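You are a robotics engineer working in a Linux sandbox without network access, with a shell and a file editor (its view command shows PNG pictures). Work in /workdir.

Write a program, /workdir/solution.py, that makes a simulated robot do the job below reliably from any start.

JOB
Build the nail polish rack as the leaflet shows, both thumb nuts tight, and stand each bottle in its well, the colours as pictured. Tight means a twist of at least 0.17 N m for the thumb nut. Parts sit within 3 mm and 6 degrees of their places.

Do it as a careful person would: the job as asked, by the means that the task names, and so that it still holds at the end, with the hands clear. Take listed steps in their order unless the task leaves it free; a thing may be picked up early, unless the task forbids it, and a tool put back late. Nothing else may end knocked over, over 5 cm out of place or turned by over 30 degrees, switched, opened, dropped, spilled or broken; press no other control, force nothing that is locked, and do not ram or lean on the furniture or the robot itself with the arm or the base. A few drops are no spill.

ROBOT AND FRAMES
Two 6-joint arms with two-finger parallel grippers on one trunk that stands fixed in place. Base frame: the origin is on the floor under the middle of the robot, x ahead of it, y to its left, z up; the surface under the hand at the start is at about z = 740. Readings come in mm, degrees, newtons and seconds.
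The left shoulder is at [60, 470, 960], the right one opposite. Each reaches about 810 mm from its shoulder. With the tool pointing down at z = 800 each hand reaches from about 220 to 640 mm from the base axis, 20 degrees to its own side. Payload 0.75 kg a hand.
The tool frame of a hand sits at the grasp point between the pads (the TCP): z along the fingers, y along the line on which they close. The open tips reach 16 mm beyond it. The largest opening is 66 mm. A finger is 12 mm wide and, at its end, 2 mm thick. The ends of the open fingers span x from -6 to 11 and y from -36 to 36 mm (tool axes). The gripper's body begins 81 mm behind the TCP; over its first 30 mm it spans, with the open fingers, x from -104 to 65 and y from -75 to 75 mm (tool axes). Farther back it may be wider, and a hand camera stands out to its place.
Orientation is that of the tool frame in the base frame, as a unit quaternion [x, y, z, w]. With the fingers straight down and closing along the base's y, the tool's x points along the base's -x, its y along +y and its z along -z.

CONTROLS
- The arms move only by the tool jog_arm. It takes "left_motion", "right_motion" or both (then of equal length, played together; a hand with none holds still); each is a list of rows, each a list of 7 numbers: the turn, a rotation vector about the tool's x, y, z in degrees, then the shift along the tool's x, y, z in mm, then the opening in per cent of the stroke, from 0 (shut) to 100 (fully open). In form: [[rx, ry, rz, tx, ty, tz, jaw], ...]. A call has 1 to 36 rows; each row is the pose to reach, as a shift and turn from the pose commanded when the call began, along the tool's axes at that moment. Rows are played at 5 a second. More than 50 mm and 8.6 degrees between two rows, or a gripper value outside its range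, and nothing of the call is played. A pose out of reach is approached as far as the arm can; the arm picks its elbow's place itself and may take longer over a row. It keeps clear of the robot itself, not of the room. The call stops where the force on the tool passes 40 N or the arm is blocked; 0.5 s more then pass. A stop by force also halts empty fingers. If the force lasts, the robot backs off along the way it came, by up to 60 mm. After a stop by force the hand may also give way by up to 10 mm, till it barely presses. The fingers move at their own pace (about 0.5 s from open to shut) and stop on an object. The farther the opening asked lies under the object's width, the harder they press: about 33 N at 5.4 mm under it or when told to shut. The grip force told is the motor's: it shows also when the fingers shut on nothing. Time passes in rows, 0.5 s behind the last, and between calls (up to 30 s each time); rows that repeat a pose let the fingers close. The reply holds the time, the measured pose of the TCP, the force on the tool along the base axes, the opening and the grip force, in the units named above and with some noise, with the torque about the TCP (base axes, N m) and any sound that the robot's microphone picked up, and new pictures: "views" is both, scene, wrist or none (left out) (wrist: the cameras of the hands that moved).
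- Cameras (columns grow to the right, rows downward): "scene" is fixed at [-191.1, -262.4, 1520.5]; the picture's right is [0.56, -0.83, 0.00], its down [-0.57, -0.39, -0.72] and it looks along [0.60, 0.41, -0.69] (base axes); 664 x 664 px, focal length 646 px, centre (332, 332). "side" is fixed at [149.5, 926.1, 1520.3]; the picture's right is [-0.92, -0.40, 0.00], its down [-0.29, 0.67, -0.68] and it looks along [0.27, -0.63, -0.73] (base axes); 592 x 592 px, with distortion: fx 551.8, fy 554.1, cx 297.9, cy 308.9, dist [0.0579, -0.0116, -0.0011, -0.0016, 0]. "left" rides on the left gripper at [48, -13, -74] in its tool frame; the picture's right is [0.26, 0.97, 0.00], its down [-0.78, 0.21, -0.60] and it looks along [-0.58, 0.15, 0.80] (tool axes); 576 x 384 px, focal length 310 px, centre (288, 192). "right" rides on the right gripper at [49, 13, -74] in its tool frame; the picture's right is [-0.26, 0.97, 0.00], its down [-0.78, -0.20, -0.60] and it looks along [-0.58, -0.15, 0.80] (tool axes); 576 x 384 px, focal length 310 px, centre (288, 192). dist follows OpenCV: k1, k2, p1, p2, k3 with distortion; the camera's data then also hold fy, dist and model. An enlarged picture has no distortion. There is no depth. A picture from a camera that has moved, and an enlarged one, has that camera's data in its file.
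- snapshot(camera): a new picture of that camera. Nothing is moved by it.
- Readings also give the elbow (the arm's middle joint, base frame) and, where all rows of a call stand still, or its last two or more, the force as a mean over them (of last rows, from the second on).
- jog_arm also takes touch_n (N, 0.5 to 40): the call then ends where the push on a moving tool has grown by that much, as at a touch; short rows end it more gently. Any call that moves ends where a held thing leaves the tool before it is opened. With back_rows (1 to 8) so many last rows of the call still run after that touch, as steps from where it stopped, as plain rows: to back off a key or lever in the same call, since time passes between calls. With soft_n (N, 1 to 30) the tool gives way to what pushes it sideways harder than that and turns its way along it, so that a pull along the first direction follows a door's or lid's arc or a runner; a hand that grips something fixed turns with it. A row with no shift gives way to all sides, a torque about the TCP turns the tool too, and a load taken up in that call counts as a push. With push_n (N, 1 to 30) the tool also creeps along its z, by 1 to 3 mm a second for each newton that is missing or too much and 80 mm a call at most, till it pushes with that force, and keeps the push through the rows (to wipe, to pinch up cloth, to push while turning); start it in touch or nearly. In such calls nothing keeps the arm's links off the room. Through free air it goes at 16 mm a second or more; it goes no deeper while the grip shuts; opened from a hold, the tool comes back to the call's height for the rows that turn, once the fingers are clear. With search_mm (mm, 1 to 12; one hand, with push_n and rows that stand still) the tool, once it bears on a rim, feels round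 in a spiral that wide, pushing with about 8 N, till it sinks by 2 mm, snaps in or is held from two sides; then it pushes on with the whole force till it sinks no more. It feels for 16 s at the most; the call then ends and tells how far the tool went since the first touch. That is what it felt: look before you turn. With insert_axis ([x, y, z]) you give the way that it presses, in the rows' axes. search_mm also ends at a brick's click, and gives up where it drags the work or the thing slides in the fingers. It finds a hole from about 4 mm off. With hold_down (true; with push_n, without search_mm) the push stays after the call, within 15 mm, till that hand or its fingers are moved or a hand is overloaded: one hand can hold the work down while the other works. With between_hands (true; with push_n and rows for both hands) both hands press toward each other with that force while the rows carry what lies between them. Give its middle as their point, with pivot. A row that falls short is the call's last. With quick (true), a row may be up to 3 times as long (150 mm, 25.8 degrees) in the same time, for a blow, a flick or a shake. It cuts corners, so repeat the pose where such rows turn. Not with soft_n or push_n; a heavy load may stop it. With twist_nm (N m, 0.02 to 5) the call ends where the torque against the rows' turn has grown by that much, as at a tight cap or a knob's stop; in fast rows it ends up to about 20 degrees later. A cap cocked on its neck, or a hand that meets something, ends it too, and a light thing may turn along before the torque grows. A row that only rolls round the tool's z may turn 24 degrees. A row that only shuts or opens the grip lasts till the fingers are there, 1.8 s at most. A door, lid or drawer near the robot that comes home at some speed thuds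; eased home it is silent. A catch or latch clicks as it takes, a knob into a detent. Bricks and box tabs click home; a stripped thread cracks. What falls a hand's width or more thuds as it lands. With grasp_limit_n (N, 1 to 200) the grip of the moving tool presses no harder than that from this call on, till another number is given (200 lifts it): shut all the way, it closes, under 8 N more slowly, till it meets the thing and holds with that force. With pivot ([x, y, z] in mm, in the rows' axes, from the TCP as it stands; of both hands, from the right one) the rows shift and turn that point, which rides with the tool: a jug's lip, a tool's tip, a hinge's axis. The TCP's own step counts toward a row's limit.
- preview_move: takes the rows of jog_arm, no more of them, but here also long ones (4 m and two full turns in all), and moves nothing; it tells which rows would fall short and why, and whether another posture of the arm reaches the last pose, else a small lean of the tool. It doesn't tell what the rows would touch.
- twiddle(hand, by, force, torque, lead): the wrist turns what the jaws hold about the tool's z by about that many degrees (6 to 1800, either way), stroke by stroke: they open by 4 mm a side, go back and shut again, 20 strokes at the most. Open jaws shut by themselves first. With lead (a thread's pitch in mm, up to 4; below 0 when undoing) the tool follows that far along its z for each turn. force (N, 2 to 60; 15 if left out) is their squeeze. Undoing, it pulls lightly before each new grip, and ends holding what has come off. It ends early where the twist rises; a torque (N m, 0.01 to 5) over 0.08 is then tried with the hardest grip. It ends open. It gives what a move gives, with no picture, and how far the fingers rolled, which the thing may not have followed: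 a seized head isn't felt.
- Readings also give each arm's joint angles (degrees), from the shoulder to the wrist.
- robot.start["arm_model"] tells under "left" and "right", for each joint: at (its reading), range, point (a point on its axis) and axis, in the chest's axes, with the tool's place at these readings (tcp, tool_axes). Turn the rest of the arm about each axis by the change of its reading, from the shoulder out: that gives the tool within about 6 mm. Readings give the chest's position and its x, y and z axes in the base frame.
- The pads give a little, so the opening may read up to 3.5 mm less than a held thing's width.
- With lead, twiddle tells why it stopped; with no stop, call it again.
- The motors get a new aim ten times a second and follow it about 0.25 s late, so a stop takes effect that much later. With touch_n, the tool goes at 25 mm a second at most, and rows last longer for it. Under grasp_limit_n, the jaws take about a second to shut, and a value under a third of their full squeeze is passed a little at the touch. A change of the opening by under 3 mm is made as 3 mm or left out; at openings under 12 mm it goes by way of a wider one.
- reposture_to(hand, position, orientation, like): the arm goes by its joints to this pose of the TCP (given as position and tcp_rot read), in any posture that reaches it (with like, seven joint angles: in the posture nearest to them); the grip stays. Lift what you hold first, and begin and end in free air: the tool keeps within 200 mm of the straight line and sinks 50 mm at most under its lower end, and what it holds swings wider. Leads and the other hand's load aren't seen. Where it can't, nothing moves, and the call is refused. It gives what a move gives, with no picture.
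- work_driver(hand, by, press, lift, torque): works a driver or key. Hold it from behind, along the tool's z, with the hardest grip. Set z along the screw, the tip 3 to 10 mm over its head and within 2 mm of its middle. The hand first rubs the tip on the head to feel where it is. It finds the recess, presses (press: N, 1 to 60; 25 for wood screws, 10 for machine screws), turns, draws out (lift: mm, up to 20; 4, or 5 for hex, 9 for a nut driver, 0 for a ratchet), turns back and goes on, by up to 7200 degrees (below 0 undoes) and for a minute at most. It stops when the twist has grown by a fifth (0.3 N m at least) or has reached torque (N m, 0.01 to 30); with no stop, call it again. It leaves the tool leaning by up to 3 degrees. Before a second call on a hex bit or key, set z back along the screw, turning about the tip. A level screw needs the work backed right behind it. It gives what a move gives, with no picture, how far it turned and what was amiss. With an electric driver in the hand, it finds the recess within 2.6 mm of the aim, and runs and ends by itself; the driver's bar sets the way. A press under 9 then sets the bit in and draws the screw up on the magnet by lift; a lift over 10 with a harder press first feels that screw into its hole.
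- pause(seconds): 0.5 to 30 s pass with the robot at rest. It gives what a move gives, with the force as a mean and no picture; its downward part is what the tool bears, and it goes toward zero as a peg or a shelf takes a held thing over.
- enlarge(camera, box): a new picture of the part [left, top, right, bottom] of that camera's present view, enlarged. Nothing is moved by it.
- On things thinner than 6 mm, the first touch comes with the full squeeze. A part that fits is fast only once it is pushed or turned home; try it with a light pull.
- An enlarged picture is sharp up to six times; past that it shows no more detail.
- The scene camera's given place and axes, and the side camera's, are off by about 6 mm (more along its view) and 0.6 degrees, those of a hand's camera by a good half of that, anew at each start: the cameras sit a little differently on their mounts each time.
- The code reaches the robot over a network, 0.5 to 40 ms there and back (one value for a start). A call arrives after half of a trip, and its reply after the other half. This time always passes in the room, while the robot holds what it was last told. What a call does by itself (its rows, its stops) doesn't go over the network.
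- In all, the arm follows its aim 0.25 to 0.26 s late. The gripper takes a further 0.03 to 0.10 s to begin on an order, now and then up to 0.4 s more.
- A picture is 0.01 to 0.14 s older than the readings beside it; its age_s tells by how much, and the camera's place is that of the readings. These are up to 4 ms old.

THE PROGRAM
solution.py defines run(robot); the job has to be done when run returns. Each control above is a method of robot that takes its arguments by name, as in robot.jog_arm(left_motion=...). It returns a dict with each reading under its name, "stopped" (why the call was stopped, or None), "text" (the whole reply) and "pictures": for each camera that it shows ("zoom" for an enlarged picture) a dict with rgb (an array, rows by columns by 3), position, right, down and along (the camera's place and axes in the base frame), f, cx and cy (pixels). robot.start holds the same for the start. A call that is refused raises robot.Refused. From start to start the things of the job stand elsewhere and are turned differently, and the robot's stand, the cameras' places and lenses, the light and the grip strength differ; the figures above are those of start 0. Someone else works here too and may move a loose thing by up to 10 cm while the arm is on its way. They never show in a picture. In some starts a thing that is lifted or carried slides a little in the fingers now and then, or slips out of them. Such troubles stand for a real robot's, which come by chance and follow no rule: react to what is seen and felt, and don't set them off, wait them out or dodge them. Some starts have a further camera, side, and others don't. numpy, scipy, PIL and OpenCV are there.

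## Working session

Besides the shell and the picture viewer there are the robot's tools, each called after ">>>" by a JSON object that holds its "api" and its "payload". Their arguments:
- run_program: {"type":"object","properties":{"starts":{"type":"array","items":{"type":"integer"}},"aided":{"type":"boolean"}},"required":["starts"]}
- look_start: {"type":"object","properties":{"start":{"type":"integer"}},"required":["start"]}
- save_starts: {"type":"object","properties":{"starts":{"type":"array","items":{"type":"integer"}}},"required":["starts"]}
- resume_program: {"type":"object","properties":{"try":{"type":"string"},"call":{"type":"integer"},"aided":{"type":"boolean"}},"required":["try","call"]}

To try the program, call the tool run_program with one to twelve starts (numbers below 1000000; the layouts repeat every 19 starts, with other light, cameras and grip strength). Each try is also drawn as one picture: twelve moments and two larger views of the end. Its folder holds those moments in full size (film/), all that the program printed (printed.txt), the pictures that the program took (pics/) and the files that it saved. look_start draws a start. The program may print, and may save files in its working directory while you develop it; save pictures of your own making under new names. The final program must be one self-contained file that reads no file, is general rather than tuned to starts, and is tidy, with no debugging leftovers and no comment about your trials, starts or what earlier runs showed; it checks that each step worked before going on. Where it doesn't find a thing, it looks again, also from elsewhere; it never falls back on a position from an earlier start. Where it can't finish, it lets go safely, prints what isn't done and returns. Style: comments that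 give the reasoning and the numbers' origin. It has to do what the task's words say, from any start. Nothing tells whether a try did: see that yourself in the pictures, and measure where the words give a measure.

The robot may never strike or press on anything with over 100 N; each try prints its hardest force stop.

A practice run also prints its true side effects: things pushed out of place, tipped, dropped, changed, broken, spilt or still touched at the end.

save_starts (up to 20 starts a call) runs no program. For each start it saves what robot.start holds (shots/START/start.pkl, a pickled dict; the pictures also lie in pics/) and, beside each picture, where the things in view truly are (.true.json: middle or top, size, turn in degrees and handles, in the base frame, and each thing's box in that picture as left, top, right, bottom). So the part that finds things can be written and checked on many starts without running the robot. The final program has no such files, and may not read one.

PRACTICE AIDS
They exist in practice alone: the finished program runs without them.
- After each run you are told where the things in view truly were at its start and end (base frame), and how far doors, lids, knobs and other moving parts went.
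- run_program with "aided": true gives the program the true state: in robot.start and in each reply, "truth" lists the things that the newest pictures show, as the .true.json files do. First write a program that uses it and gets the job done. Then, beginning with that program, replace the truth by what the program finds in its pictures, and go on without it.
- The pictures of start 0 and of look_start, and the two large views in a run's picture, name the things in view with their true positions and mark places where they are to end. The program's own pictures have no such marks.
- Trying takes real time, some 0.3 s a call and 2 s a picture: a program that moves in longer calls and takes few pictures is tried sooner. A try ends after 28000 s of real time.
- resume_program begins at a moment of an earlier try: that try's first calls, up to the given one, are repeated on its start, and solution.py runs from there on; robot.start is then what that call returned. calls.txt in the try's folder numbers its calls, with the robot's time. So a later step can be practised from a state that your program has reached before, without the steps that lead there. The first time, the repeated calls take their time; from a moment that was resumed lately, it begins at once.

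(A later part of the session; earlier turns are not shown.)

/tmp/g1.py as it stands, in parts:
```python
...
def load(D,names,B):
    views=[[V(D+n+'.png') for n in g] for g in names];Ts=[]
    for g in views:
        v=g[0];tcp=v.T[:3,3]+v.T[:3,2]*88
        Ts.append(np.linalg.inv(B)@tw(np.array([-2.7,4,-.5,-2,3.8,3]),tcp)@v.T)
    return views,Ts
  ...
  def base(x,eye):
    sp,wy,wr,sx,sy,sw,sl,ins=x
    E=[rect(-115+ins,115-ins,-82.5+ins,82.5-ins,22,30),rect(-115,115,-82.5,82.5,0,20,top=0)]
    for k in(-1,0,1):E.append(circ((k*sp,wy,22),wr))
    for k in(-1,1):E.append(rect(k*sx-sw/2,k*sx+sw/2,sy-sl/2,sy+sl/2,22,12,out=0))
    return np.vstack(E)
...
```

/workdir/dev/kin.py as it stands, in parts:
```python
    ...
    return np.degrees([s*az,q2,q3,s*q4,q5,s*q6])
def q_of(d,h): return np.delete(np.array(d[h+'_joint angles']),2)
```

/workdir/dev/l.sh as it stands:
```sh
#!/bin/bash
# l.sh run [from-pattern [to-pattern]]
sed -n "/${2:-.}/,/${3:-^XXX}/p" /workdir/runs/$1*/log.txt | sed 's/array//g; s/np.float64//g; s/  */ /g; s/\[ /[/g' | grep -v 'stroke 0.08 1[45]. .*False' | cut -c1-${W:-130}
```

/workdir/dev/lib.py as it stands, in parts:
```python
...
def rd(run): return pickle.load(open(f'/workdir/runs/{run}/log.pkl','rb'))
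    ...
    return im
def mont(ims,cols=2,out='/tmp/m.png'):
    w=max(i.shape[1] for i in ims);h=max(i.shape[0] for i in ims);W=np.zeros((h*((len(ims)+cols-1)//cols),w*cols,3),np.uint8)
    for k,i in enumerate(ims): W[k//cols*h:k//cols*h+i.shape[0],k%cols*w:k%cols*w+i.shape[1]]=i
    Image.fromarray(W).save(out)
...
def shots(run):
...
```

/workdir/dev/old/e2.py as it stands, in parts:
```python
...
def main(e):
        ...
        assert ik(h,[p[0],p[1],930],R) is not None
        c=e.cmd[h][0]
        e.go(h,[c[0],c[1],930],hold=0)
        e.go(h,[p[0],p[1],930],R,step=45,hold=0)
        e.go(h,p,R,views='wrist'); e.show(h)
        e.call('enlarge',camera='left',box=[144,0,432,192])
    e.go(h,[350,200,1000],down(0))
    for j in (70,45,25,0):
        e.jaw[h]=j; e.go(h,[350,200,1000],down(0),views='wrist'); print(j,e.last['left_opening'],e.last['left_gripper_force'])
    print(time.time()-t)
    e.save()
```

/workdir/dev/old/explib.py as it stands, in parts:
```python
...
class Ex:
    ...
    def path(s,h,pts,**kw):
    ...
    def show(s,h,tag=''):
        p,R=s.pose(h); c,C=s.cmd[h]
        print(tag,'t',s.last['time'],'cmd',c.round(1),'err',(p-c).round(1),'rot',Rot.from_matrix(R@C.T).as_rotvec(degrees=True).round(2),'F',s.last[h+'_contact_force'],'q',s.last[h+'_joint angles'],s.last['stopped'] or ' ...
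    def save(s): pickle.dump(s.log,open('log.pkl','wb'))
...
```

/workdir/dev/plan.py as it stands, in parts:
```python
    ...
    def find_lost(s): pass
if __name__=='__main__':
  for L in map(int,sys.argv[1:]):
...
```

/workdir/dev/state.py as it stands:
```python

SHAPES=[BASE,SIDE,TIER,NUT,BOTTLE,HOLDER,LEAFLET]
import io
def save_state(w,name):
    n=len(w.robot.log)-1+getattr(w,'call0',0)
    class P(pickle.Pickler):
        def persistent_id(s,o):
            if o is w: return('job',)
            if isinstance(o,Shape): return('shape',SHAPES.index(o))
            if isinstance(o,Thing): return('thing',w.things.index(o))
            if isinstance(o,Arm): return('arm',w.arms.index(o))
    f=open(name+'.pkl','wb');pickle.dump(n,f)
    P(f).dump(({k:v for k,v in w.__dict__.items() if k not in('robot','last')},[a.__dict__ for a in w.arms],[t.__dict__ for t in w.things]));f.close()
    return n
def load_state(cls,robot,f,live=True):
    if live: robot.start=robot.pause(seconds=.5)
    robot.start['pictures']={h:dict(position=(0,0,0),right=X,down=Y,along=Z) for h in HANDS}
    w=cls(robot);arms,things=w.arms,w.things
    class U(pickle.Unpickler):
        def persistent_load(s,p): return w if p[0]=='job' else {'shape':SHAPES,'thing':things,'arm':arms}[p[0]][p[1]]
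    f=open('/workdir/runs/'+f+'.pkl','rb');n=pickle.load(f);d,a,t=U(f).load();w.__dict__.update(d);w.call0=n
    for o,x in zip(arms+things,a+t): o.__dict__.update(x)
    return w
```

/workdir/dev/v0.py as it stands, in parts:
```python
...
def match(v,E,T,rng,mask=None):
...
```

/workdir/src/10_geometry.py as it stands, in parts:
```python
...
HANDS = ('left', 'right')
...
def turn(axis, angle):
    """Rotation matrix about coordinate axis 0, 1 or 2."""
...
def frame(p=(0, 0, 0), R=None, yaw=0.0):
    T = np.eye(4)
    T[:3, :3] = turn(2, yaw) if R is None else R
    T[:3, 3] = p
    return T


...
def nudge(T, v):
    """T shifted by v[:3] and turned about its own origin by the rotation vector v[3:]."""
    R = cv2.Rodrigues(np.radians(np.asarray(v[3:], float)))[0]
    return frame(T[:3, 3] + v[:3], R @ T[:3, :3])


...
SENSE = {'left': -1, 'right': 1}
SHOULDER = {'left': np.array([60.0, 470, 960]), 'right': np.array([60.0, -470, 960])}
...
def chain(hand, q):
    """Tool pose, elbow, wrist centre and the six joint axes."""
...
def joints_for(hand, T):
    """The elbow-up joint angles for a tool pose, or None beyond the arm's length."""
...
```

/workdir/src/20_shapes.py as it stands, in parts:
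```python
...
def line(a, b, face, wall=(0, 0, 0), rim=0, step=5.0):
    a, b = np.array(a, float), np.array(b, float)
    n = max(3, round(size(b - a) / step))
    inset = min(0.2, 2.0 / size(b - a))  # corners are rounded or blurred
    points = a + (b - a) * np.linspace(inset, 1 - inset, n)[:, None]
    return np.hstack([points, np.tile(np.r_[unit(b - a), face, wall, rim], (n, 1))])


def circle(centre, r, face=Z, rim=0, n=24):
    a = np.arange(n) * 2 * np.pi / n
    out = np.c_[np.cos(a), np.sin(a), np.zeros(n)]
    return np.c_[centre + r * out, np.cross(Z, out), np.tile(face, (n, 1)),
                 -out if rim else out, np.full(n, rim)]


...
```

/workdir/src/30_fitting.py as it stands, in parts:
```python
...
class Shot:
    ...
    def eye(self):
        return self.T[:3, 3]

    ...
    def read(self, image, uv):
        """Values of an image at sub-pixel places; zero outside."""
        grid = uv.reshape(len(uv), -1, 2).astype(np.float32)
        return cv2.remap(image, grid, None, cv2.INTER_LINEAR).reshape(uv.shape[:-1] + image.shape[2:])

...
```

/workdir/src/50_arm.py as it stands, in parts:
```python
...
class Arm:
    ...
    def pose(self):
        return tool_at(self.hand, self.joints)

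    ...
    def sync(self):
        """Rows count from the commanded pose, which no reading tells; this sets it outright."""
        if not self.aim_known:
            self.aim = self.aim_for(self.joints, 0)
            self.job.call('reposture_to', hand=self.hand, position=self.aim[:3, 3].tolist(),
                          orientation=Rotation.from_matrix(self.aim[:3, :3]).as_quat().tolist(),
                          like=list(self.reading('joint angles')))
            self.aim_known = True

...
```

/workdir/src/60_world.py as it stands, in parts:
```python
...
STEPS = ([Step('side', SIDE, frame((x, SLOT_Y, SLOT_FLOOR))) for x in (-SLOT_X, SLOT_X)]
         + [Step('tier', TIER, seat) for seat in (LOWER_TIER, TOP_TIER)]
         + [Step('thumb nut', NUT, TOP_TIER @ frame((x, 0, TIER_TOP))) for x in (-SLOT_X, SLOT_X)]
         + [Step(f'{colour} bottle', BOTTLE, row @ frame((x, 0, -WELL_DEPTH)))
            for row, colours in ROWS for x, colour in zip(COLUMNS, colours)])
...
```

```bash
cd /workdir; W=230 dev/l.sh 027_start42 '==== 0' | grep -v misfit | awk '/ grip/{printf "g%s ",$2;next}{print}'
```

```text
[82c 157s] ==== 0 side
[92c 175s] pick left side 0 [587.2 339.9]
g0.73 g0.73 entered side [-0.7 0.2 2.8 -0.4 1.1 0.1] -8.4 [-1.6, 2.2, 0.2]
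home -1.6 [-2.8, 1.6, 18.5]
[111c 208s] ==== 1 side
[111c 208s] pick left side 0 [571.2 275.9]
g0.86 g0.85 entered side [-0.5 -0. 4. -1.4 1.6 0.2] -6.4 [1.2, -0.8, 1.4]
home -0.3 [0.5, -1.7, 12.7]
[130c 240s] ==== 2 tier
[130c 240s] pick left tier 0 [639.4 419.1]
g0.96 g0.97 entered tier [-0.3 1.1 10.9 0.6 0.7 -0.3] -3.5 [-0.8, -0.1, 0.8]
home -0.9 [-2.1, 1.0, 15.7]
[149c 271s] ==== 3 tier
[149c 271s] pick left tier 0 [529.2 629.7]
g0.96 g0.93 entered tier [-0.5 0.7 23.3 1. 0.8 -0.2] -3.5 [-0.1, 0.6, -0.5]
home -0.8 [-1.0, -0.4, 10.8]
[166c 304s] ==== 4 thumb nut
[166c 304s] pick left thumb nut 0 [459.9 544.1]
g0.81 g0.88 entered thumb nut [-0.6 0.3 5.8 0.5 -0.2 -0. ] -5.0 [-0.9, 0.1, 2.5]
stroke 0.08 79 [0.03, -0.08, -0.14] True
stroke 0.26 -80 [0.03, 0.24, 0.06] False
stroke 0.08 -146 [-0.05, -0.13, -0.14] True
456 s: the left arm was stopped: stopped in row 34 (left hand): the held thing left the tool; the commanded pose is now the measured one
stroke 0.08 -144 [-0.09, -0.05, -0.19] True
480 s: the left arm was stopped: stopped in row 27 (left hand): the held thing left the tool; the commanded pose is now the measured one
stroke 0.08 -144 [-0.09, -0.16, -0.12] True
508 s: the left arm was stopped: stopped in row 30 (left hand): the held thing left the tool; the commanded pose is now the measured one
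stroke 0.08 -143 [-0.14, -0.07, -0.15] True
stroke 0.26 -139 [0.08, -0.07, 0.04] True
[279c 532s] ==== 5 thumb nut
[279c 532s] pick left thumb nut 0 [249.2 199.4]
g0.92 g0.96 entered thumb nut [-0.4 -0.4 6.5 0.5 0.7 -0.2] -4.3 [-2.7, 2.4, 2.2]
stroke 0.08 70 [-0.12, -0.15, -0.17] True
stroke 0.26 -84 [0.09, 0.03, 0.0] True
[340c 662s] ==== 6 blue bottle
[340c 662s] pick right blue bottle 20 [654.3 -201.1]
[348c 679s] put_down right [270. -5.]
g0.66 [355c 693s] pick left blue bottle 0 [272.7 -0.4]
g0.84 g0.88 entered blue bottle [-0.8 0.2 6.1 0.6 1.6 -0.1] -3.9 [-0.2, 1.4, 4.0]
home -1.6 [3.3, -2.3, 3.4]
[374c 728s] ==== 7 purple bottle
[374c 728s] pick left purple bottle 0 [265.8 94.9]
g0.84 g0.88 entered purple bottle [-0.3 -0.1 4.2 -0.2 -0.1 -0. ] -5.8 [-0.5, 0.6, -0.7]
home -0.3 [-0.6, 0.5, 16.2]
[397c 761s] ==== 8 black bottle
[397c 761s] pick right black bottle 0 [442.7 -363.2]
[405c 775s] put_down right [270. -5.]
g0.67 [412c 789s] pick left black bottle 0 [271.5 -3. ]
g0.86 g0.92 entered black bottle [-0.5 0.2 3.7 0.1 0.9 0. ] -6.3 [-2.2, 1.7, 0.8]
home -1.4 [6.6, -4.5, 2.6]
[433c 826s] ==== 9 orange bottle
[433c 826s] pick left orange bottle 0 [323.3 65.7]
g0.93 g0.88 entered orange bottle [-0.7 0.7 3.5 0.2 0.2 0. ] -6.5 [-2.1, 0.9, 1.4]
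home 0.7 [-3.3, 3.0, 17.8]
[453c 856s] ==== 10 yellow bottle
[453c 856s] pick right yellow bottle 0 [529.4 -219.3]
[461c 872s] put_down right [270. -5.]
g0.88 [468c 886s] pick left yellow bottle 0 [272.6 -2.4]
g0.89 g0.86 entered yellow bottle [-0.7 0.5 4.1 0. 1.5 -0.1] -5.9 [-2.0, 0.1, 1.4]
home -0.8 [-0.8, 0.7, 18.0]
[486c 920s] ==== 11 green bottle
[486c 920s] pick right green bottle 0 [440. -211.4]
[493c 934s] put_down right [270. -5.]
g0.79 [500c 948s] pick left green bottle 0 [273.6 -2.1]
g0.91 g0.92 entered green bottle [-0.8 0.5 4.3 0.3 0.5 -0. ] -5.7 [-0.7, 0.0, 1.1]
home 0.5 [0.5, -0.1, 17.6]
[519c 983s] ==== 12 red bottle
[519c 983s] pick left red bottle 0 [336.8 -55.1]
g0.85 g0.9 entered red bottle [-0.2 0.1 6.5 0.9 -0.1 0.2] -3.5 [-1.2, -0.2, 4.1]
home -1.2 [-3.4, 1.8, 21.1]
[537c 1012s] ==== 13 pink bottle
[537c 1012s] pick right pink bottle 0 [247.8 -225.6]
[546c 1039s] put_down right [270. -5.]
g0.88 [553c 1049s] pick left pink bottle 0 [272.2 -3.6]
g0.83 g0.9 entered pink bottle [-0.4 0. 4.7 0.5 -0.3 -0.4] -5.3 [0.1, 0.4, 1.1]
home -1.2 [-1.1, 1.9, 14.9]
[575c 1088s] ==== 14 white bottle
[575c 1088s] pick left white bottle 0 [402.9 382.3]
g0.74 g0.86 entered white bottle [-0.7 0.7 5.5 1. 0.1 -0.1] -4.5 [-0.3, -0.4, 0.2]
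home -1.1 [-2.4, 0.7, 17.0]
[601c 1134s] END
```

```bash
cd /workdir; cat >> dev/lib.py <<'EOF'
import re
def state(run,name,call=None):
    import traceback
    exec(open('/workdir/dev/state.py').read(),globals())
    run=os.path.basename(glob.glob(f'/workdir/runs/{run}*')[0]);st=pickle.load(open('/workdir/shots/0/start.pkl','rb'))
    j=load_state(Job,type('R',(),{'start':st}),f'{run}/{name}',False);j.log=rd(run);j.at=lambda c:setattr(j,'last',next(e[2] for e in j.log[c::-1] if 'left_position' in e[2]));j.at(j.call0 if call is None else call);return j
EOF
cat > /tmp/t.py <<'EOF'
exec(open('/workdir/dev/lib.py').read())
run,nm,c0,c1,k=sys.argv[1],sys.argv[2],*map(int,sys.argv[3:6])
j=state(run,nm);S=shots(run);a=j.arms[k];grip=None;seat=STEPS[int(nm[2:])].seat;B=j.base.T;q0=None
for c in range(c0,c1):
    n,args,d,_=j.log[c]
    if c in S:
        nx=S[min(x for x in S if x>c)];grip=nx['grip'] if nx['grip'] is not None else grip;B=nx['things'][0][2];a.offsets=a.offsets+joints_for(a.hand,nx['tool'])-(j.at(nx['call']) or a.joints);print(c,'shot',S[c]['by'][-1]);continue
    j.at(c);q=a.joints
    rows=args.get(a.hand+'_motion',[])
    print(c,n[:3],len(rows),q.round(1),'dq',(q-q0) if q0 is not None else '','foot',(a.pose@grip)[:3,3]-(B@seat)[:3,3] if grip is not None else a.pose[:3,3]);q0=q
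EOF
python3 /tmp/t.py 027_start41 s_12 652 700 1 | sed 's/  */ /g'; python3 /tmp/t.py 027_start41 s_9 486 507 1 | sed 's/  */ /g'
```

```text
652 jog 2 [ 37.9 9.2 136.9 -9.4 14.7 16.5] dq foot [ 333.45 -267.85 809.22]
653 jog 2 [ 37.9 9.2 136.9 -9.5 14.7 16.6] dq [ 0. -0.02 -0.01 -0.1 -0.02 0.1 ] foot [ 333.67 -267.75 809.42]
654 jog 2 [ 38. 9.1 136.9 -9.9 14.6 17.2] dq [ 0.12 -0.03 -0.01 -0.4 -0.09 0.6 ] foot [ 333.81 -267.11 809.76]
655 jog 2 [ 38.1 9.1 136.9 -10.2 14.5 17.7] dq [ 0.06 -0.06 -0. -0.31 -0.12 0.49] foot [ 334.17 -266.59 810.26]
656 jog 4 [ 38.1 3.6 135.7 -6.8 20.7 13.9] dq [ 0.03 -5.5 -1.22 3.41 6.17 -3.8 ] foot [ 334.9 -265.11 841. ]
657 jog 21 [ 50. 53.1 45.9 17.7 71.3 -63.5] dq [ 11.94 49.48 -89.8 24.51 50.64 -77.4 ] foot [405.81 32.28 858.04]
658 shot insert
659 jog 6 [ 50. 54.5 47.4 18.4 69.3 -64. ] dq [-0.02 1.43 1.53 0.61 -1.99 -0.51] foot [-2. -2.32 14.35]
660 jog 3 [ 49.9 55.1 45.8 18.6 70.1 -64.1] dq [-0.08 0.58 -1.62 0.25 0.81 -0.08] foot [-0.22 0.69 17.35]
661 jog 3 [ 49.8 55. 46.3 18.9 70.1 -64. ] dq [-0.12 -0.05 0.53 0.26 0.01 0.09] foot [-1.79 -1.41 15.13]
662 jog 2 [ 49.8 55. 47.2 18.9 69. -64.3] dq [-0.01 -0.03 0.89 0.07 -1.09 -0.31] foot [-1.33 -1.4 10.98]
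663 jog 3 [ 49.8 55. 47. 18.6 69.6 -64.1] dq [-0.01 0.01 -0.25 -0.38 0.52 0.18] foot [-0.99 -3.21 11.62]
664 jog 2 [ 49.9 54.8 47.9 18.9 68.4 -64.3] dq [ 0.12 -0.24 0.9 0.3 -1.17 -0.19] foot [-1.69 -1.1 9.88]
665 jog 3 [ 49.9 54.7 47.4 18.7 69. -64.1] dq [ 0.04 -0.01 -0.49 -0.19 0.63 0.22] foot [-1.81 -1.35 12.23]
666 jog 2 [ 49.9 54.7 47.7 18.6 68.7 -64.7] dq [-0.04 -0. 0.31 -0.04 -0.3 -0.54] foot [-1.3 -1.97 10.63]
667 jog 3 [ 49.9 54.7 47.1 18.6 69.4 -64. ] dq [-0.01 -0.03 -0.6 0.01 0.66 0.62] foot [-1.42 -1.6 14.02]
668 jog 2 [ 49.9 54.7 47. 18.5 69.1 -64.3] dq [ 0.03 0. -0.06 -0.15 -0.26 -0.29] foot [-0.05 -0.76 14.28]
669 jog 2 [ 49.9 54.7 46.9 18.6 69. -64.3] dq [-0.02 -0.05 -0.13 0.08 -0.1 0.01] foot [ 0.78 0.32 15.64]
670 jog 7 [ 50. 54.9 47.4 18.4 68.7 -64. ] dq [ 0.06 0.25 0.54 -0.13 -0.28 0.3 ] foot [-1.01 -1.76 9.94]
671 shot insert
672 jog 5 [ 49.9 53.9 46.8 18.1 70.4 -63.5] dq [-0.01 -0.98 -0.68 -0.31 1.65 0.46] foot [-1.13 -3.06 22.94]
673 jog 6 [ 49.9 54.2 43.9 18.6 71.9 -63.3] dq [-0.03 0.21 -2.86 0.52 1.53 0.22] foot [ 1.82 4.47 37.01]
674 shot insert
675 jog 6 [ 49.9 54.7 47.6 18.2 68.5 -64.1] dq [ 0. 0.52 3.68 -0.4 -3.4 -0.8 ] foot [ 0.62 -1. 11.73]
676 jog 2 [ 49.9 54.7 47.9 18.4 68.1 -64.2] dq [-0. 0.02 0.3 0.13 -0.41 -0.09] foot [ 0.53 -0.66 10.16]
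677 jog 3 [ 50. 54.7 46.9 18.2 69.8 -63.6] dq [ 0.06 -0.03 -1.02 -0.22 1.69 0.6 ] foot [-1.39 -1.99 15.25]
678 jog 3 [ 50. 54.9 46.3 18.4 69.8 -63.7] dq [-0.01 0.23 -0.6 0.29 -0.03 -0.08] foot [-0.49 0.86 16.52]
679 jog 2 [ 50. 55. 46.9 18. 69. -63.9] dq [-0. 0.12 0.61 -0.41 -0.79 -0.22] foot [ 1.08 -0.67 11.77]
680 jog 2 [ 50. 54.8 47.5 18.1 68.7 -63.9] dq [ 0.05 -0.21 0.64 0.02 -0.27 0.01] foot [-0.34 -1.63 10.54]
681 jog 3 [ 50. 54.8 46.9 18.4 69.9 -63.9] dq [-0.01 0.03 -0.64 0.39 1.16 0.01] foot [-3.08 -1.64 13.74]
682 jog 3 [ 50. 54.8 46.6 18.2 69.8 -63.7] dq [ 0. -0.03 -0.28 -0.22 -0.06 0.17] foot [-1.19 -0.82 15.47]
683 jog 2 [ 50. 54.8 46.6 18.2 69.4 -63.9] dq [-0. -0.03 -0.01 -0.07 -0.4 -0.18] foot [ 0.53 0.4 15.94]
684 jog 2 [ 50. 54.7 46.6 18.2 69.4 -63.9] dq [ 0. -0.02 0.03 -0. -0.05 -0. ] foot [ 0.6 0.5 15.99]
685 jog 2 [ 50. 54.7 46.6 18.2 69.4 -63.9] dq [-0.01 -0.01 -0.01 -0. 0. -0. ] foot [ 0.71 0.51 16.18]
686 jog 7 [ 50.1 55.2 46.7 18. 69.7 -63.6] dq [ 0.06 0.46 0.08 -0.19 0.32 0.31] foot [-1.64 -2.33 10.47]
687 shot insert
688 jog 5 [ 50.1 53.5 46.5 17.7 70.9 -63.1] dq [ 0.02 -1.73 -0.19 -0.3 1.25 0.49] foot [-0.91 -2.63 28.76]
689 jog 6 [ 49.7 52.8 46.1 18.3 71.1 -63.7] dq [-0.41 -0.71 -0.4 0.6 0.19 -0.62] foot [ 3.12 -0.59 39.13]
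690 shot insert
691 jog 7 [ 50.1 54.5 47.6 18.4 68.2 -63.7] dq [ 0.45 1.7 1.47 0.1 -2.91 -0.01] foot [-0.14 0.97 14.51]
692 jog 2 [ 50.1 54.5 47.7 18.2 67.8 -64.2] dq [ 0.01 -0. 0.13 -0.1 -0.41 -0.49] foot [ 1.17 1.55 13.91]
693 jog 2 [ 50.1 54.5 47.7 18.7 67.8 -64.3] dq [ 0.01 0.01 -0.01 0.41 0.02 -0.03] foot [-0.28 2.79 14.34]
694 jog 2 [ 50.1 54.4 47.8 18.7 67.8 -64.3] dq [ 0. -0.07 0.1 0.01 -0.02 -0.07] foot [-0.48 2.65 14.47]
695 jog 2 [ 50.1 54.4 47.8 18.4 67.8 -64.3] dq [-0.01 -0. -0.01 -0.31 -0.04 0.02] foot [ 0.75 1.86 14.26]
696 jog 7 [ 50.1 54.4 48.7 18.4 67.3 -64.4] dq [-0.01 0.02 0.92 0.07 -0.48 -0.11] foot [-1.13 -0.5 9.07]
697 shot insert
698 jog 5 [ 50.1 53.3 48.8 18.1 68.3 -64.1] dq [ 0.01 -1.12 0.11 -0.3 1.03 0.28] foot [-1.73 -2.73 19.19]
699 jog 6 [ 49.7 52.2 47.6 18.9 69.9 -63.7] dq [-0.38 -1.14 -1.19 0.79 1.51 0.4 ] foot [ 0.5 0.1 38.17]
486 jog 0 [-15. -15.1 110.8 0. 84.1 0. ] dq foot [ 328.83 -542.04 1035.67]
487 jog 25 [ 23.1 46.2 65.3 5.3 38.8 -10. ] dq [ 38.07 61.34 -45.57 5.27 -45.31 -10.07] foot [ 640.89 -210.15 842.05]
488 shot pick
489 jog 4 [23.4 57.9 46. 4.5 46.3 -8.8] dq [ 0.32 11.75 -19.22 -0.83 7.49 1.19] foot [ 676.14 -191.4 823.22]
490 jog 5 [23.5 61.5 41.2 4.3 47.5 -8.5] dq [ 0.16 3.6 -4.87 -0.2 1.24 0.31] foot [ 682.67 -186.78 811.49]
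491 jog 3 [23.5 61.6 41. 4.5 47.5 -8.6] dq [-0.02 0.07 -0.22 0.22 -0.02 -0.03] foot [ 683.25 -186.13 812.19]
492 jog 3 [23.5 61.6 40.9 4.6 47.5 -8.7] dq [-0.01 0.02 -0.02 0.09 -0.02 -0.09] foot [ 683.35 -185.99 812.22]
493 jog 3 [23.5 61.6 40.9 4.6 47.5 -8.7] dq [-0.01 0.01 0. 0.01 -0. -0.01] foot [ 683.37 -186.14 812.04]
494 jog 3 [23.5 61.7 40.9 4.2 47.4 -8.7] dq [-0.01 0.01 0.01 -0.41 -0.09 -0.01] foot [ 684.02 -187.15 811.92]
495 jog 3 [23.4 61.7 40.6 4.9 47.6 -8.9] dq [-0.05 0.02 -0.37 0.71 0.2 -0.26] foot [ 684.35 -185.58 814.07]
496 jog 4 [23.5 61.7 41.3 4.8 47.5 -9. ] dq [ 0.01 0.02 0.78 -0.11 -0.12 -0.01] foot [ 681.69 -186.92 808.6 ]
497 jog 2 [23.4 60.9 43.4 4.9 46. -9. ] dq [-0.01 -0.84 2.08 0.17 -1.5 -0.1 ] foot [ 679.78 -187.69 807.07]
498 jog 2 [23.5 60.6 44.3 5.1 45. -9.1] dq [ 0.01 -0.3 0.92 0.13 -0.98 -0.1 ] foot [ 679.48 -187.57 806.05]
499 jog 3 [23.5 60.7 42.2 4.5 47.1 -8.8] dq [ 0.01 0.11 -2.19 -0.61 2.11 0.38] foot [ 682.33 -187.42 815.93]
500 jog 8 [23.5 57.1 39.4 3.7 53.4 -7.8] dq [ 0.02 -3.6 -2.73 -0.78 6.27 0.93] foot [ 681.88 -188.53 866.71]
501 jog 9 [ 22.9 46.5 64.6 5.4 39.2 -10.8] dq [ -0.6 -10.55 25.21 1.69 -14.16 -3.01] foot [ 642.6 -211.25 841.79]
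502 shot pick
503 jog 4 [23.4 57.6 46.3 4.3 46.4 -8.6] dq [ 0.51 11.04 -18.34 -1.08 7.14 2.21] foot [ 675.87 -191.77 825.84]
504 jog 6 [23.8 61. 41.7 3.9 47.2 -8. ] dq [ 0.36 3.48 -4.57 -0.43 0.84 0.59] foot [ 682.05 -185.46 814.28]
505 jog 4 [23.7 61. 41.3 4.3 47.5 -8.2] dq [-0.03 0.02 -0.48 0.39 0.29 -0.2 ] foot [ 682.75 -184.39 816.92]
506 jog 8 [23.8 58.3 36.8 3.3 54.5 -7.1] dq [ 0.04 -2.7 -4.43 -0.99 6.99 1.1 ] foot [ 684.43 -184.92 867.57]
```

```bash
cd /workdir; cat > dev/fric.py <<'EOF'
exec(open('/workdir/dev/lib.py').read())
def moves(run):
    log=rd(run);out=[]
    for hand in HANDS:
        aim=None;q0=None;qc0=None
        for c,(n,a,d,_) in enumerate(log):
            if hand+'_position' not in d: continue
            q=np.delete(d[hand+'_joint angles'],2)
            if n=='reposture_to' and a['hand']==hand: aim=frame(a['position'],Rotation.from_quat(a['orientation']).as_matrix())
            elif n=='jog_arm' and hand+'_motion' in a and aim is not None:
                rows=np.array(a[hand+'_motion']);P=[aim@nudge(np.eye(4),np.r_[r[3:6],r[:3]]) for r in rows]
                Q=np.array([joints_for(hand,p) for p in [aim]+P]);aim=P[-1]
                if d['stopped']: aim=None
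                else:
                    hold=next((k for k in range(1,len(Q)) if abs(Q[-1-k]-Q[-1]).max()>1e-4),len(Q))-1
                    out.append(dict(run=run,hand=hand,call=c,q=q,q0=q0,Q=Q,hold=hold,open=d[hand+'_opening'],F=d[hand+'_contact_force'],gf=d[hand+'_gripper_force']))
            q0=q
    return out
def levers(hand,q):
    T,e,w,_=chain(hand,q);u=turn(2,SENSE[hand]*q[0])[:,0];s=SHOULDER[hand];m=(w+T[:3,3])/2
    return np.array([(e-s)@u,(w-e)@u,(m-w)@u])
if __name__=='__main__':
    import matplotlib;matplotlib.use('Agg');import matplotlib.pyplot as plt
    runs=sys.argv[1:];fig,ax=plt.subplots(len(runs)*2,5,figsize=(16,2.1*2*len(runs)))
    for i,run in enumerate(runs):
      M=moves(run)
      for h,hand in enumerate(HANDS):
        m=[x for x in M if x['hand']==hand and x['hold']>=2]
        for k,jn in enumerate((0,1,2,3,4)):
            pts=[]
            for x in m:
                dq=x['q'][jn]-x['q0'][jn];d=np.diff(x['Q'][:,jn]);d=d[abs(d)>.05]
                if abs(dq)<.4 or not len(d) or np.sign(d[-1])!=np.sign(dq) or (np.sign(d)!=np.sign(dq)).any(): continue
                L=levers(hand,x['q']);pts.append((L.sum() if jn<2 else L[1:].sum() if jn==2 else x['q'][4] if jn==3 else L[2],x['q'][jn]-x['Q'][-1,jn],dq>0))
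            p=np.array(pts);A=ax[2*i+h,k];A.scatter(p[:,0],p[:,1],c=p[:,2],s=6,cmap='bwr');A.grid();A.set_title(f'{run[-2:]} {hand} j{jn+1}',fontsize=8);A.set_ylim(*((-2.5,4) if jn==1 else (-1,2) if jn==2 else (-1,1)))
    plt.tight_layout();plt.savefig('/tmp/m.png',dpi=90)
EOF
python3 dev/fric.py 027_start38 027_start41 027_start42
```

```text
Traceback (most recent call last):
  File "/workdir/dev/fric.py", line 23, in <module>
    import matplotlib;matplotlib.use('Agg');import matplotlib.pyplot as plt
    ^^^^^^^^^^^^^^^^^
ModuleNotFoundError: No module named 'matplotlib'
```

View /tmp/m.png

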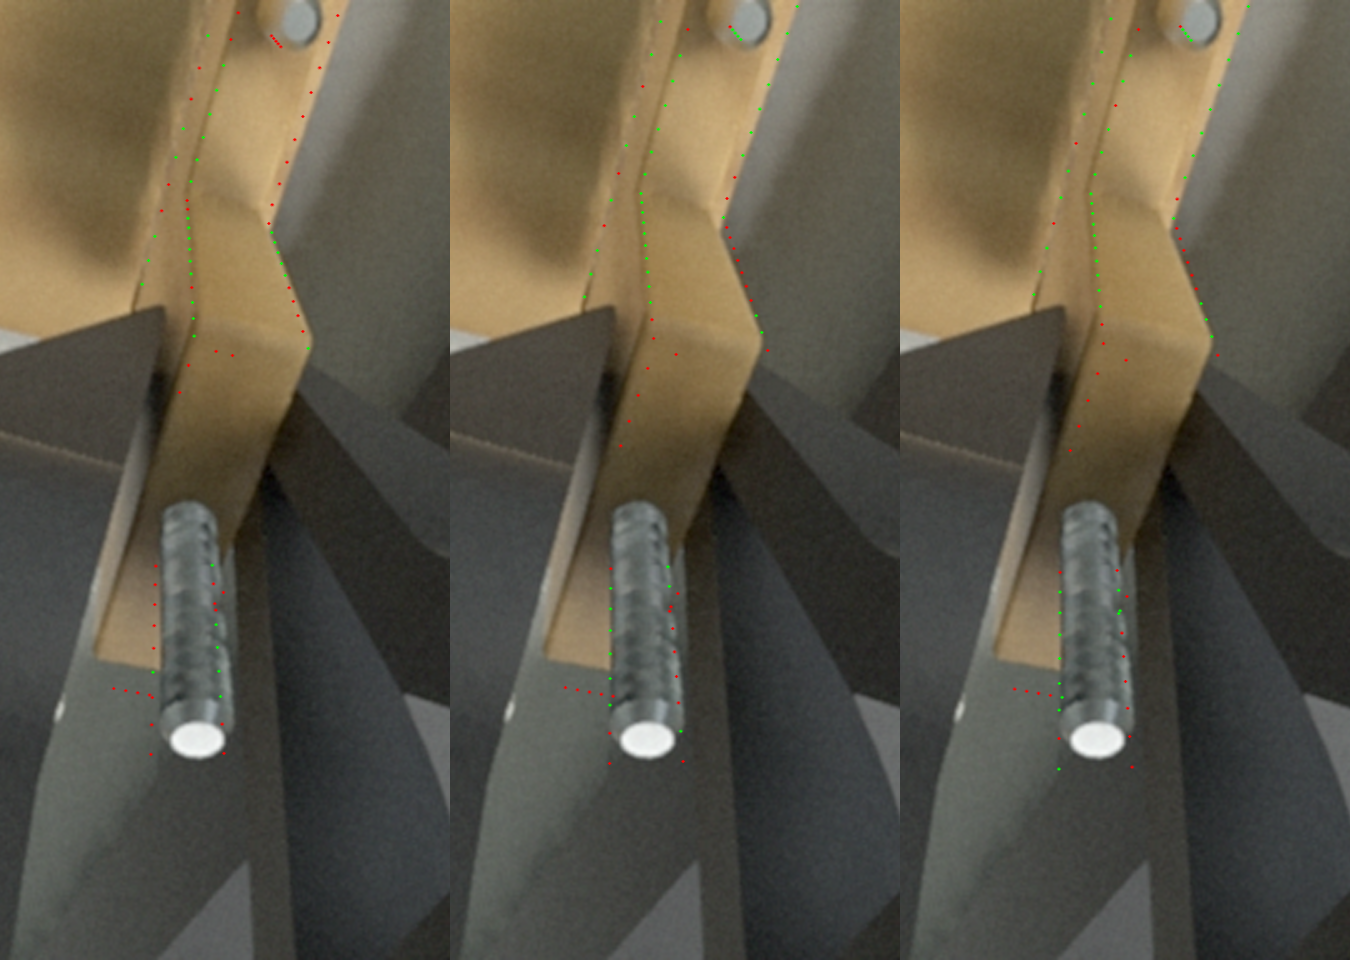

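```bash
cd /workdir; cat >> dev/lib.py <<'EOF'
def scatter(p,xl,yl,title='',W=290,H=190,gy=.5):
    im=np.full((H,W,3),255,np.uint8);P=lambda x,y:(int((x-xl[0])/(xl[1]-xl[0])*W),int(H-(y-yl[0])/(yl[1]-yl[0])*H))
    for y in np.arange(math.ceil(yl[0]/gy)*gy,yl[1],gy): cv2.line(im,P(xl[0],y),P(xl[1],y),(120,)*3 if abs(y)<1e-6 else (225,)*3)
    for x,y,c in p: cv2.circle(im,P(x,y),2,[(0,0,255),(255,0,0),(0,160,0),(0,0,0)][int(c)],-1)
    cv2.putText(im,f'{title} x{xl} y{yl}',(2,11),0,.36,(0,0,0));im[-1]=0;im[:,-1]=0;return im
EOF
python3 - <<'EOF'
s=open('/workdir/dev/fric.py').read()
s=s.replace("    import matplotlib;matplotlib.use('Agg');import matplotlib.pyplot as plt\n","").replace("fig,ax=plt.subplots(len(runs)*2,5,figsize=(16,2.1*2*len(runs)))","ims=[]")
s=s[:s.index("            p=np.array(pts)")]+"""            ims.append(scatter(pts,[(100,650),(100,650),(50,400),(0,120),(-60,100)][jn],(-2,4) if jn==1 else (-1,2) if jn==2 else (-1,1),f'{run[-2:]} {hand[0]} j{jn+1}'))
    mont(ims,5)
"""
open('/workdir/dev/fric.py','w').write(s)
EOF
python3 dev/fric.py 027_start38 027_start41 027_start42
```

```text
(no output)
```

View /tmp/m.png

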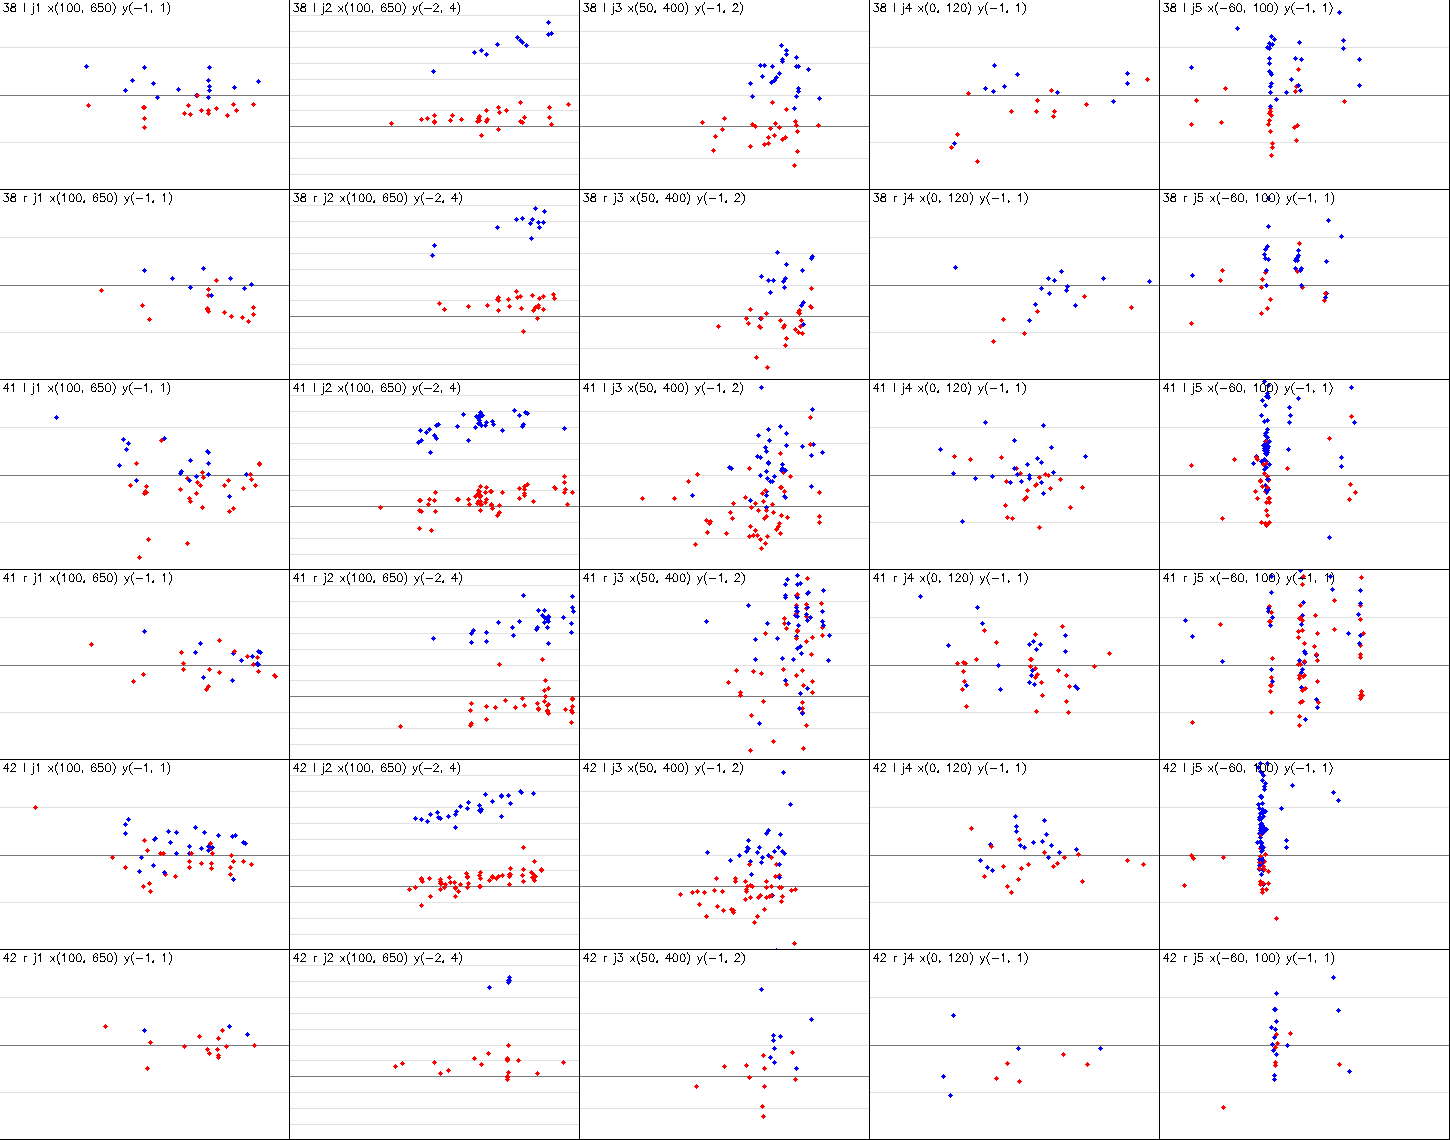

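```bash
cd /workdir; cat > /tmp/t.py <<'EOF'
__name__='x';exec(open('/workdir/dev/fric.py').read())
M=moves(sys.argv[1]);a,b=map(int,sys.argv[2:4]);log=rd(sys.argv[1])
for x in M:
    if a<=x['call']<b:
        d=log[x['call']][2]
        print(x['call'],x['hand'][0],len(x['Q'])-1,x['hold'],round(d['time'],1),'dcmd',(x['Q'][-1]-x['Q'][0])[:5].round(1),'dq',(x['q']-x['q0'])[:5].round(1),'err',(x['q']-x['Q'][-1])[:5].round(1),x['F'],d['chest position'])
EOF
python3 /tmp/t.py 027_start41 657 690 | sed 's/  */ /g; s/\[ /[/g'; python3 - <<'EOF'
import pickle,collections,re
for r in('38','41','42'):
    log=pickle.load(open(f'/workdir/runs/027_start{r}/log.pkl','rb'));C=collections.Counter()
    for n,a,d,_ in log:
        for l in d['text'].split('\n'):
            if not re.match(r'(left|right)_|time|chest',l): C[re.sub(r'-?[\d.]+','N',l)[:170]]+=1
    print(C.most_common(20))
EOF
```

```text
657 r 21 3 1110.7 dcmd [12. 50.6 -90.2 25.4 51.5] dq [11.9 49.5 -89.8 24.5 50.6] err [-0.1 -0.4 1.3 -0.2 -0.2] [0.7, 1.9, 1.8] [-0.1, 0.0, 959.7]
659 r 6 2 1113.5 dcmd [-0.2 1.4 1.4 0.9 -2.2] dq [0. 1.4 1.5 0.6 -2. ] err [0.1 -0.5 1.4 -0.5 0.1] [-3.0, -2.7, 1.0] [-0.1, 0.0, 959.7]
660 r 3 2 1114.7 dcmd [-0.1 0. -0.9 0.3 0.4] dq [-0.1 0.6 -1.6 0.2 0.8] err [0.2 0.1 0.8 -0.6 0.5] [-3.2, -3.5, 0.4] [-0.1, 0.0, 959.7]
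661 r 3 2 1115.8 dcmd [-0.1 -1.8 0.9 -0. -0.1] dq [-0.1 -0.1 0.5 0.3 0. ] err [0.1 1.8 0.3 -0.3 0.6] [2.8, 3.3, -1.7] [-0.1, 0.0, 959.7]
662 r 2 1 1116.7 dcmd [0.1 -0.2 -0. -0.2 -0.6] dq [0. 0. 0.9 0.1 -1.1] err [-0. 2. 1.3 0.1 0.1] [5.3, 5.3, -1.3] [-0.1, 0.0, 959.7]
663 r 3 2 1117.9 dcmd [0. 1.9 -0.6 -0.5 0.7] dq [0. 0. -0.2 -0.4 0.6] err [-0.1 0. 1.7 0.2 0. ] [0.6, 1.2, 0.1] [-0.1, 0.0, 959.7]
664 r 2 1 1118.8 dcmd [0. -1.9 1.2 0.7 -1. ] dq [0.1 -0.2 0.9 0.3 -1.2] err [0. 1.8 1.3 -0.2 -0.2] [6.2, 9.1, -0.9] [-0.1, 0.0, 959.7]
665 r 3 2 1119.9 dcmd [-0. 1.9 -1.5 -0.6 1.1] dq [0. 0. -0.5 -0.2 0.6] err [0. -0.2 2.4 0.1 -0.6] [-2.5, -0.9, -0.6] [-0.1, 0.0, 959.7]
666 r 2 1 1120.8 dcmd [0.1 -2.2 1.9 0.1 -1.3] dq [0. 0. 0.3 0. -0.3] err [-0. 2. 0.7 0. 0.3] [3.9, 5.0, -1.7] [-0.1, 0.0, 959.7]
667 r 3 2 1122.0 dcmd [-0.1 2.2 -2.1 0.1 1.6] dq [0. -0.1 -0.6 0. 0.7] err [0. -0.3 2.2 -0.1 -0.5] [-5.8, -6.7, -1.7] [-0.1, 0.0, 959.7]
668 r 2 1 1122.9 dcmd [0.1 -2.2 1.8 -0. -1.6] dq [0. 0. -0.1 -0.2 -0.3] err [-0. 2. 0.3 -0.2 0.7] [-0.2, -0.8, -1.8] [-0.1, 0.0, 959.7]
669 r 2 1 1123.9 dcmd [0. 0. -0.1 0.1 -0.3] dq [0. 0. -0.1 0.1 -0.1] err [-0. 2. 0.3 -0.3 0.9] [0.3, 0.9, -1.6] [-0.1, 0.0, 959.7]
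670 r 7 2 1125.9 dcmd [-0. 2.9 -0.1 -0.2 0.9] dq [0.1 0.2 0.5 -0.1 -0.3] err [0.1 -0.7 0.9 -0.1 -0.3] [1.9, 3.2, 3.9] [-0.1, 0.0, 959.7]
672 r 5 2 1128.4 dcmd [0.1 -4.1 -1.1 -0.5 1.5] dq [0. -0.9 -0.6 -0.3 1.7] err [0. 2.5 1.4 0. -0.1] [-0.2, 0.4, -2.1] [-0.1, 0.0, 959.7]
673 r 6 3 1130.2 dcmd [-0.3 1.9 -1.5 0.8 0.6] dq [-0.1 0.2 -2.9 0.5 1.5] err [0.2 0.8 0. -0.2 0.8] [-5.5, -6.2, -0.5] [-0.1, 0.0, 959.7]
675 r 6 2 1132.9 dcmd [0.3 1. 2.5 -0.8 -2.4] dq [0. 0.5 3.7 -0.4 -3.4] err [-0.1 0.3 1.3 0.1 -0.2] [3.3, 3.0, -0.2] [-0.1, 0.0, 959.7]
676 r 2 1 1133.8 dcmd [0. -1.8 0.9 0.5 -0.8] dq [0. 0. 0.3 0.1 -0.4] err [-0.1 2. 0.7 -0.3 0.1] [6.1, 7.5, -0.9] [-0.1, 0.0, 959.7]
677 r 3 2 1135.0 dcmd [-0. 2. -1.6 -0.3 1.9] dq [0.1 0. -1. -0.2 1.7] err [0. 0. 1.3 -0.2 -0.1] [-3.7, -4.1, -0.2] [-0.1, 0.0, 959.7]
678 r 3 2 1136.2 dcmd [0. 0.1 -0.2 0.2 -0.7] dq [0. 0.2 -0.6 0.3 0. ] err [0. 0.2 0.9 -0.1 0.6] [-5.4, -8.1, 0.5] [-0.1, 0.0, 959.7]
679 r 2 1 1137.1 dcmd [-0. -1.8 0.5 -0.4 -0.3] dq [0. 0.1 0.6 -0.4 -0.8] err [0. 2.1 1. -0.1 0.1] [6.9, 8.5, -1.1] [-0.1, 0.0, 959.7]
680 r 2 1 1138.1 dcmd [0.1 0.1 0.6 0.2 -0. ] dq [0. -0.2 0.6 0. -0.3] err [-0. 1.8 1. -0.3 -0.2] [6.6, 8.1, -1.0] [-0.1, 0.0, 959.7]
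681 r 3 2 1139.2 dcmd [-0. 1.7 -0.9 0.2 0.7] dq [0. 0. -0.6 0.4 1.2] err [0. 0.1 1.3 -0.1 0.3] [-5.0, -6.7, -0.3] [-0.1, 0.0, 959.7]
682 r 3 2 1140.3 dcmd [0. -1.8 -0.2 -0.2 -0.4] dq [0. 0. -0.3 -0.2 -0.1] err [0. 1.8 1.2 -0.1 0.6] [-1.4, -2.9, -2.2] [-0.1, 0.0, 959.7]
683 r 2 1 1141.2 dcmd [0. -0.2 0.8 -0.1 -0.6] dq [0. 0. 0. -0.1 -0.4] err [-0. 2. 0.4 -0.1 0.7] [4.9, 5.6, -0.6] [-0.1, 0.0, 959.7]
684 r 2 1 1142.2 dcmd [0. -0. -0. -0. -0.2] dq [0. 0. 0. 0. -0.1] err [-0. 2. 0.4 -0.1 0.8] [2.1, 3.3, -1.5] [-0.1, 0.0, 959.7]
685 r 2 1 1143.1 dcmd [0. -0. 0. -0. -0.] dq [0. 0. 0. 0. 0.] err [-0. 2. 0.4 -0.1 0.9] [3.1, 2.6, -0.7] [-0.1, 0.0, 959.7]
686 r 7 2 1145.0 dcmd [-0. 3. -0. -0.1 0.9] dq [0. 0.4 0.1 -0.2 0.4] err [-0. -0.5 0.5 -0.2 0.4] [-5.5, -7.8, 4.1] [-0.1, 0.0, 959.7]
688 r 5 2 1147.5 dcmd [0.1 -3.9 -1.4 -0.2 1.6] dq [0.1 -1.7 -0.2 -0.3 1.2] err [0. 1.7 1.7 -0.3 0. ] [5.9, 8.2, -1.3] [-0.1, 0.0, 959.7]
689 r 6 3 1149.2 dcmd [-0.5 -1.5 1.3 0.8 -0.6] dq [-0.4 -0.7 -0.4 0.6 0.2] err [0.1 2.5 0. -0.5 0.8] [6.1, 7.9, -1.2] [-0.1, 0.0, 959.7]
[("left joints allow a turn about the tool's z of: [N, N]", 257), ("right joints allow a turn about the tool's z of: [N, N]", 162), ('taken', 96), ('stopped in row N (left hand): the torque grew by the amount asked; the commanded pose is now the measured one', 4)]
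[("left joints allow a turn about the tool's z of: [N, N]", 420), ("right joints allow a turn about the tool's z of: [N, N]", 298), ('taken', 145), ('stopped in row N (left hand): the torque grew by the amount asked; the commanded pose is now the measured one', 4)]
[("left joints allow a turn about the tool's z of: [N, N]", 409), ('taken', 104), ("right joints allow a turn about the tool's z of: [N, N]", 75), ('stopped in row N (left hand): the torque grew by the amount asked; the commanded pose is now the measured one', 8), ('stopped in row N (left hand): the held thing left the tool; the commanded pose is now the measured one', 3)]
```

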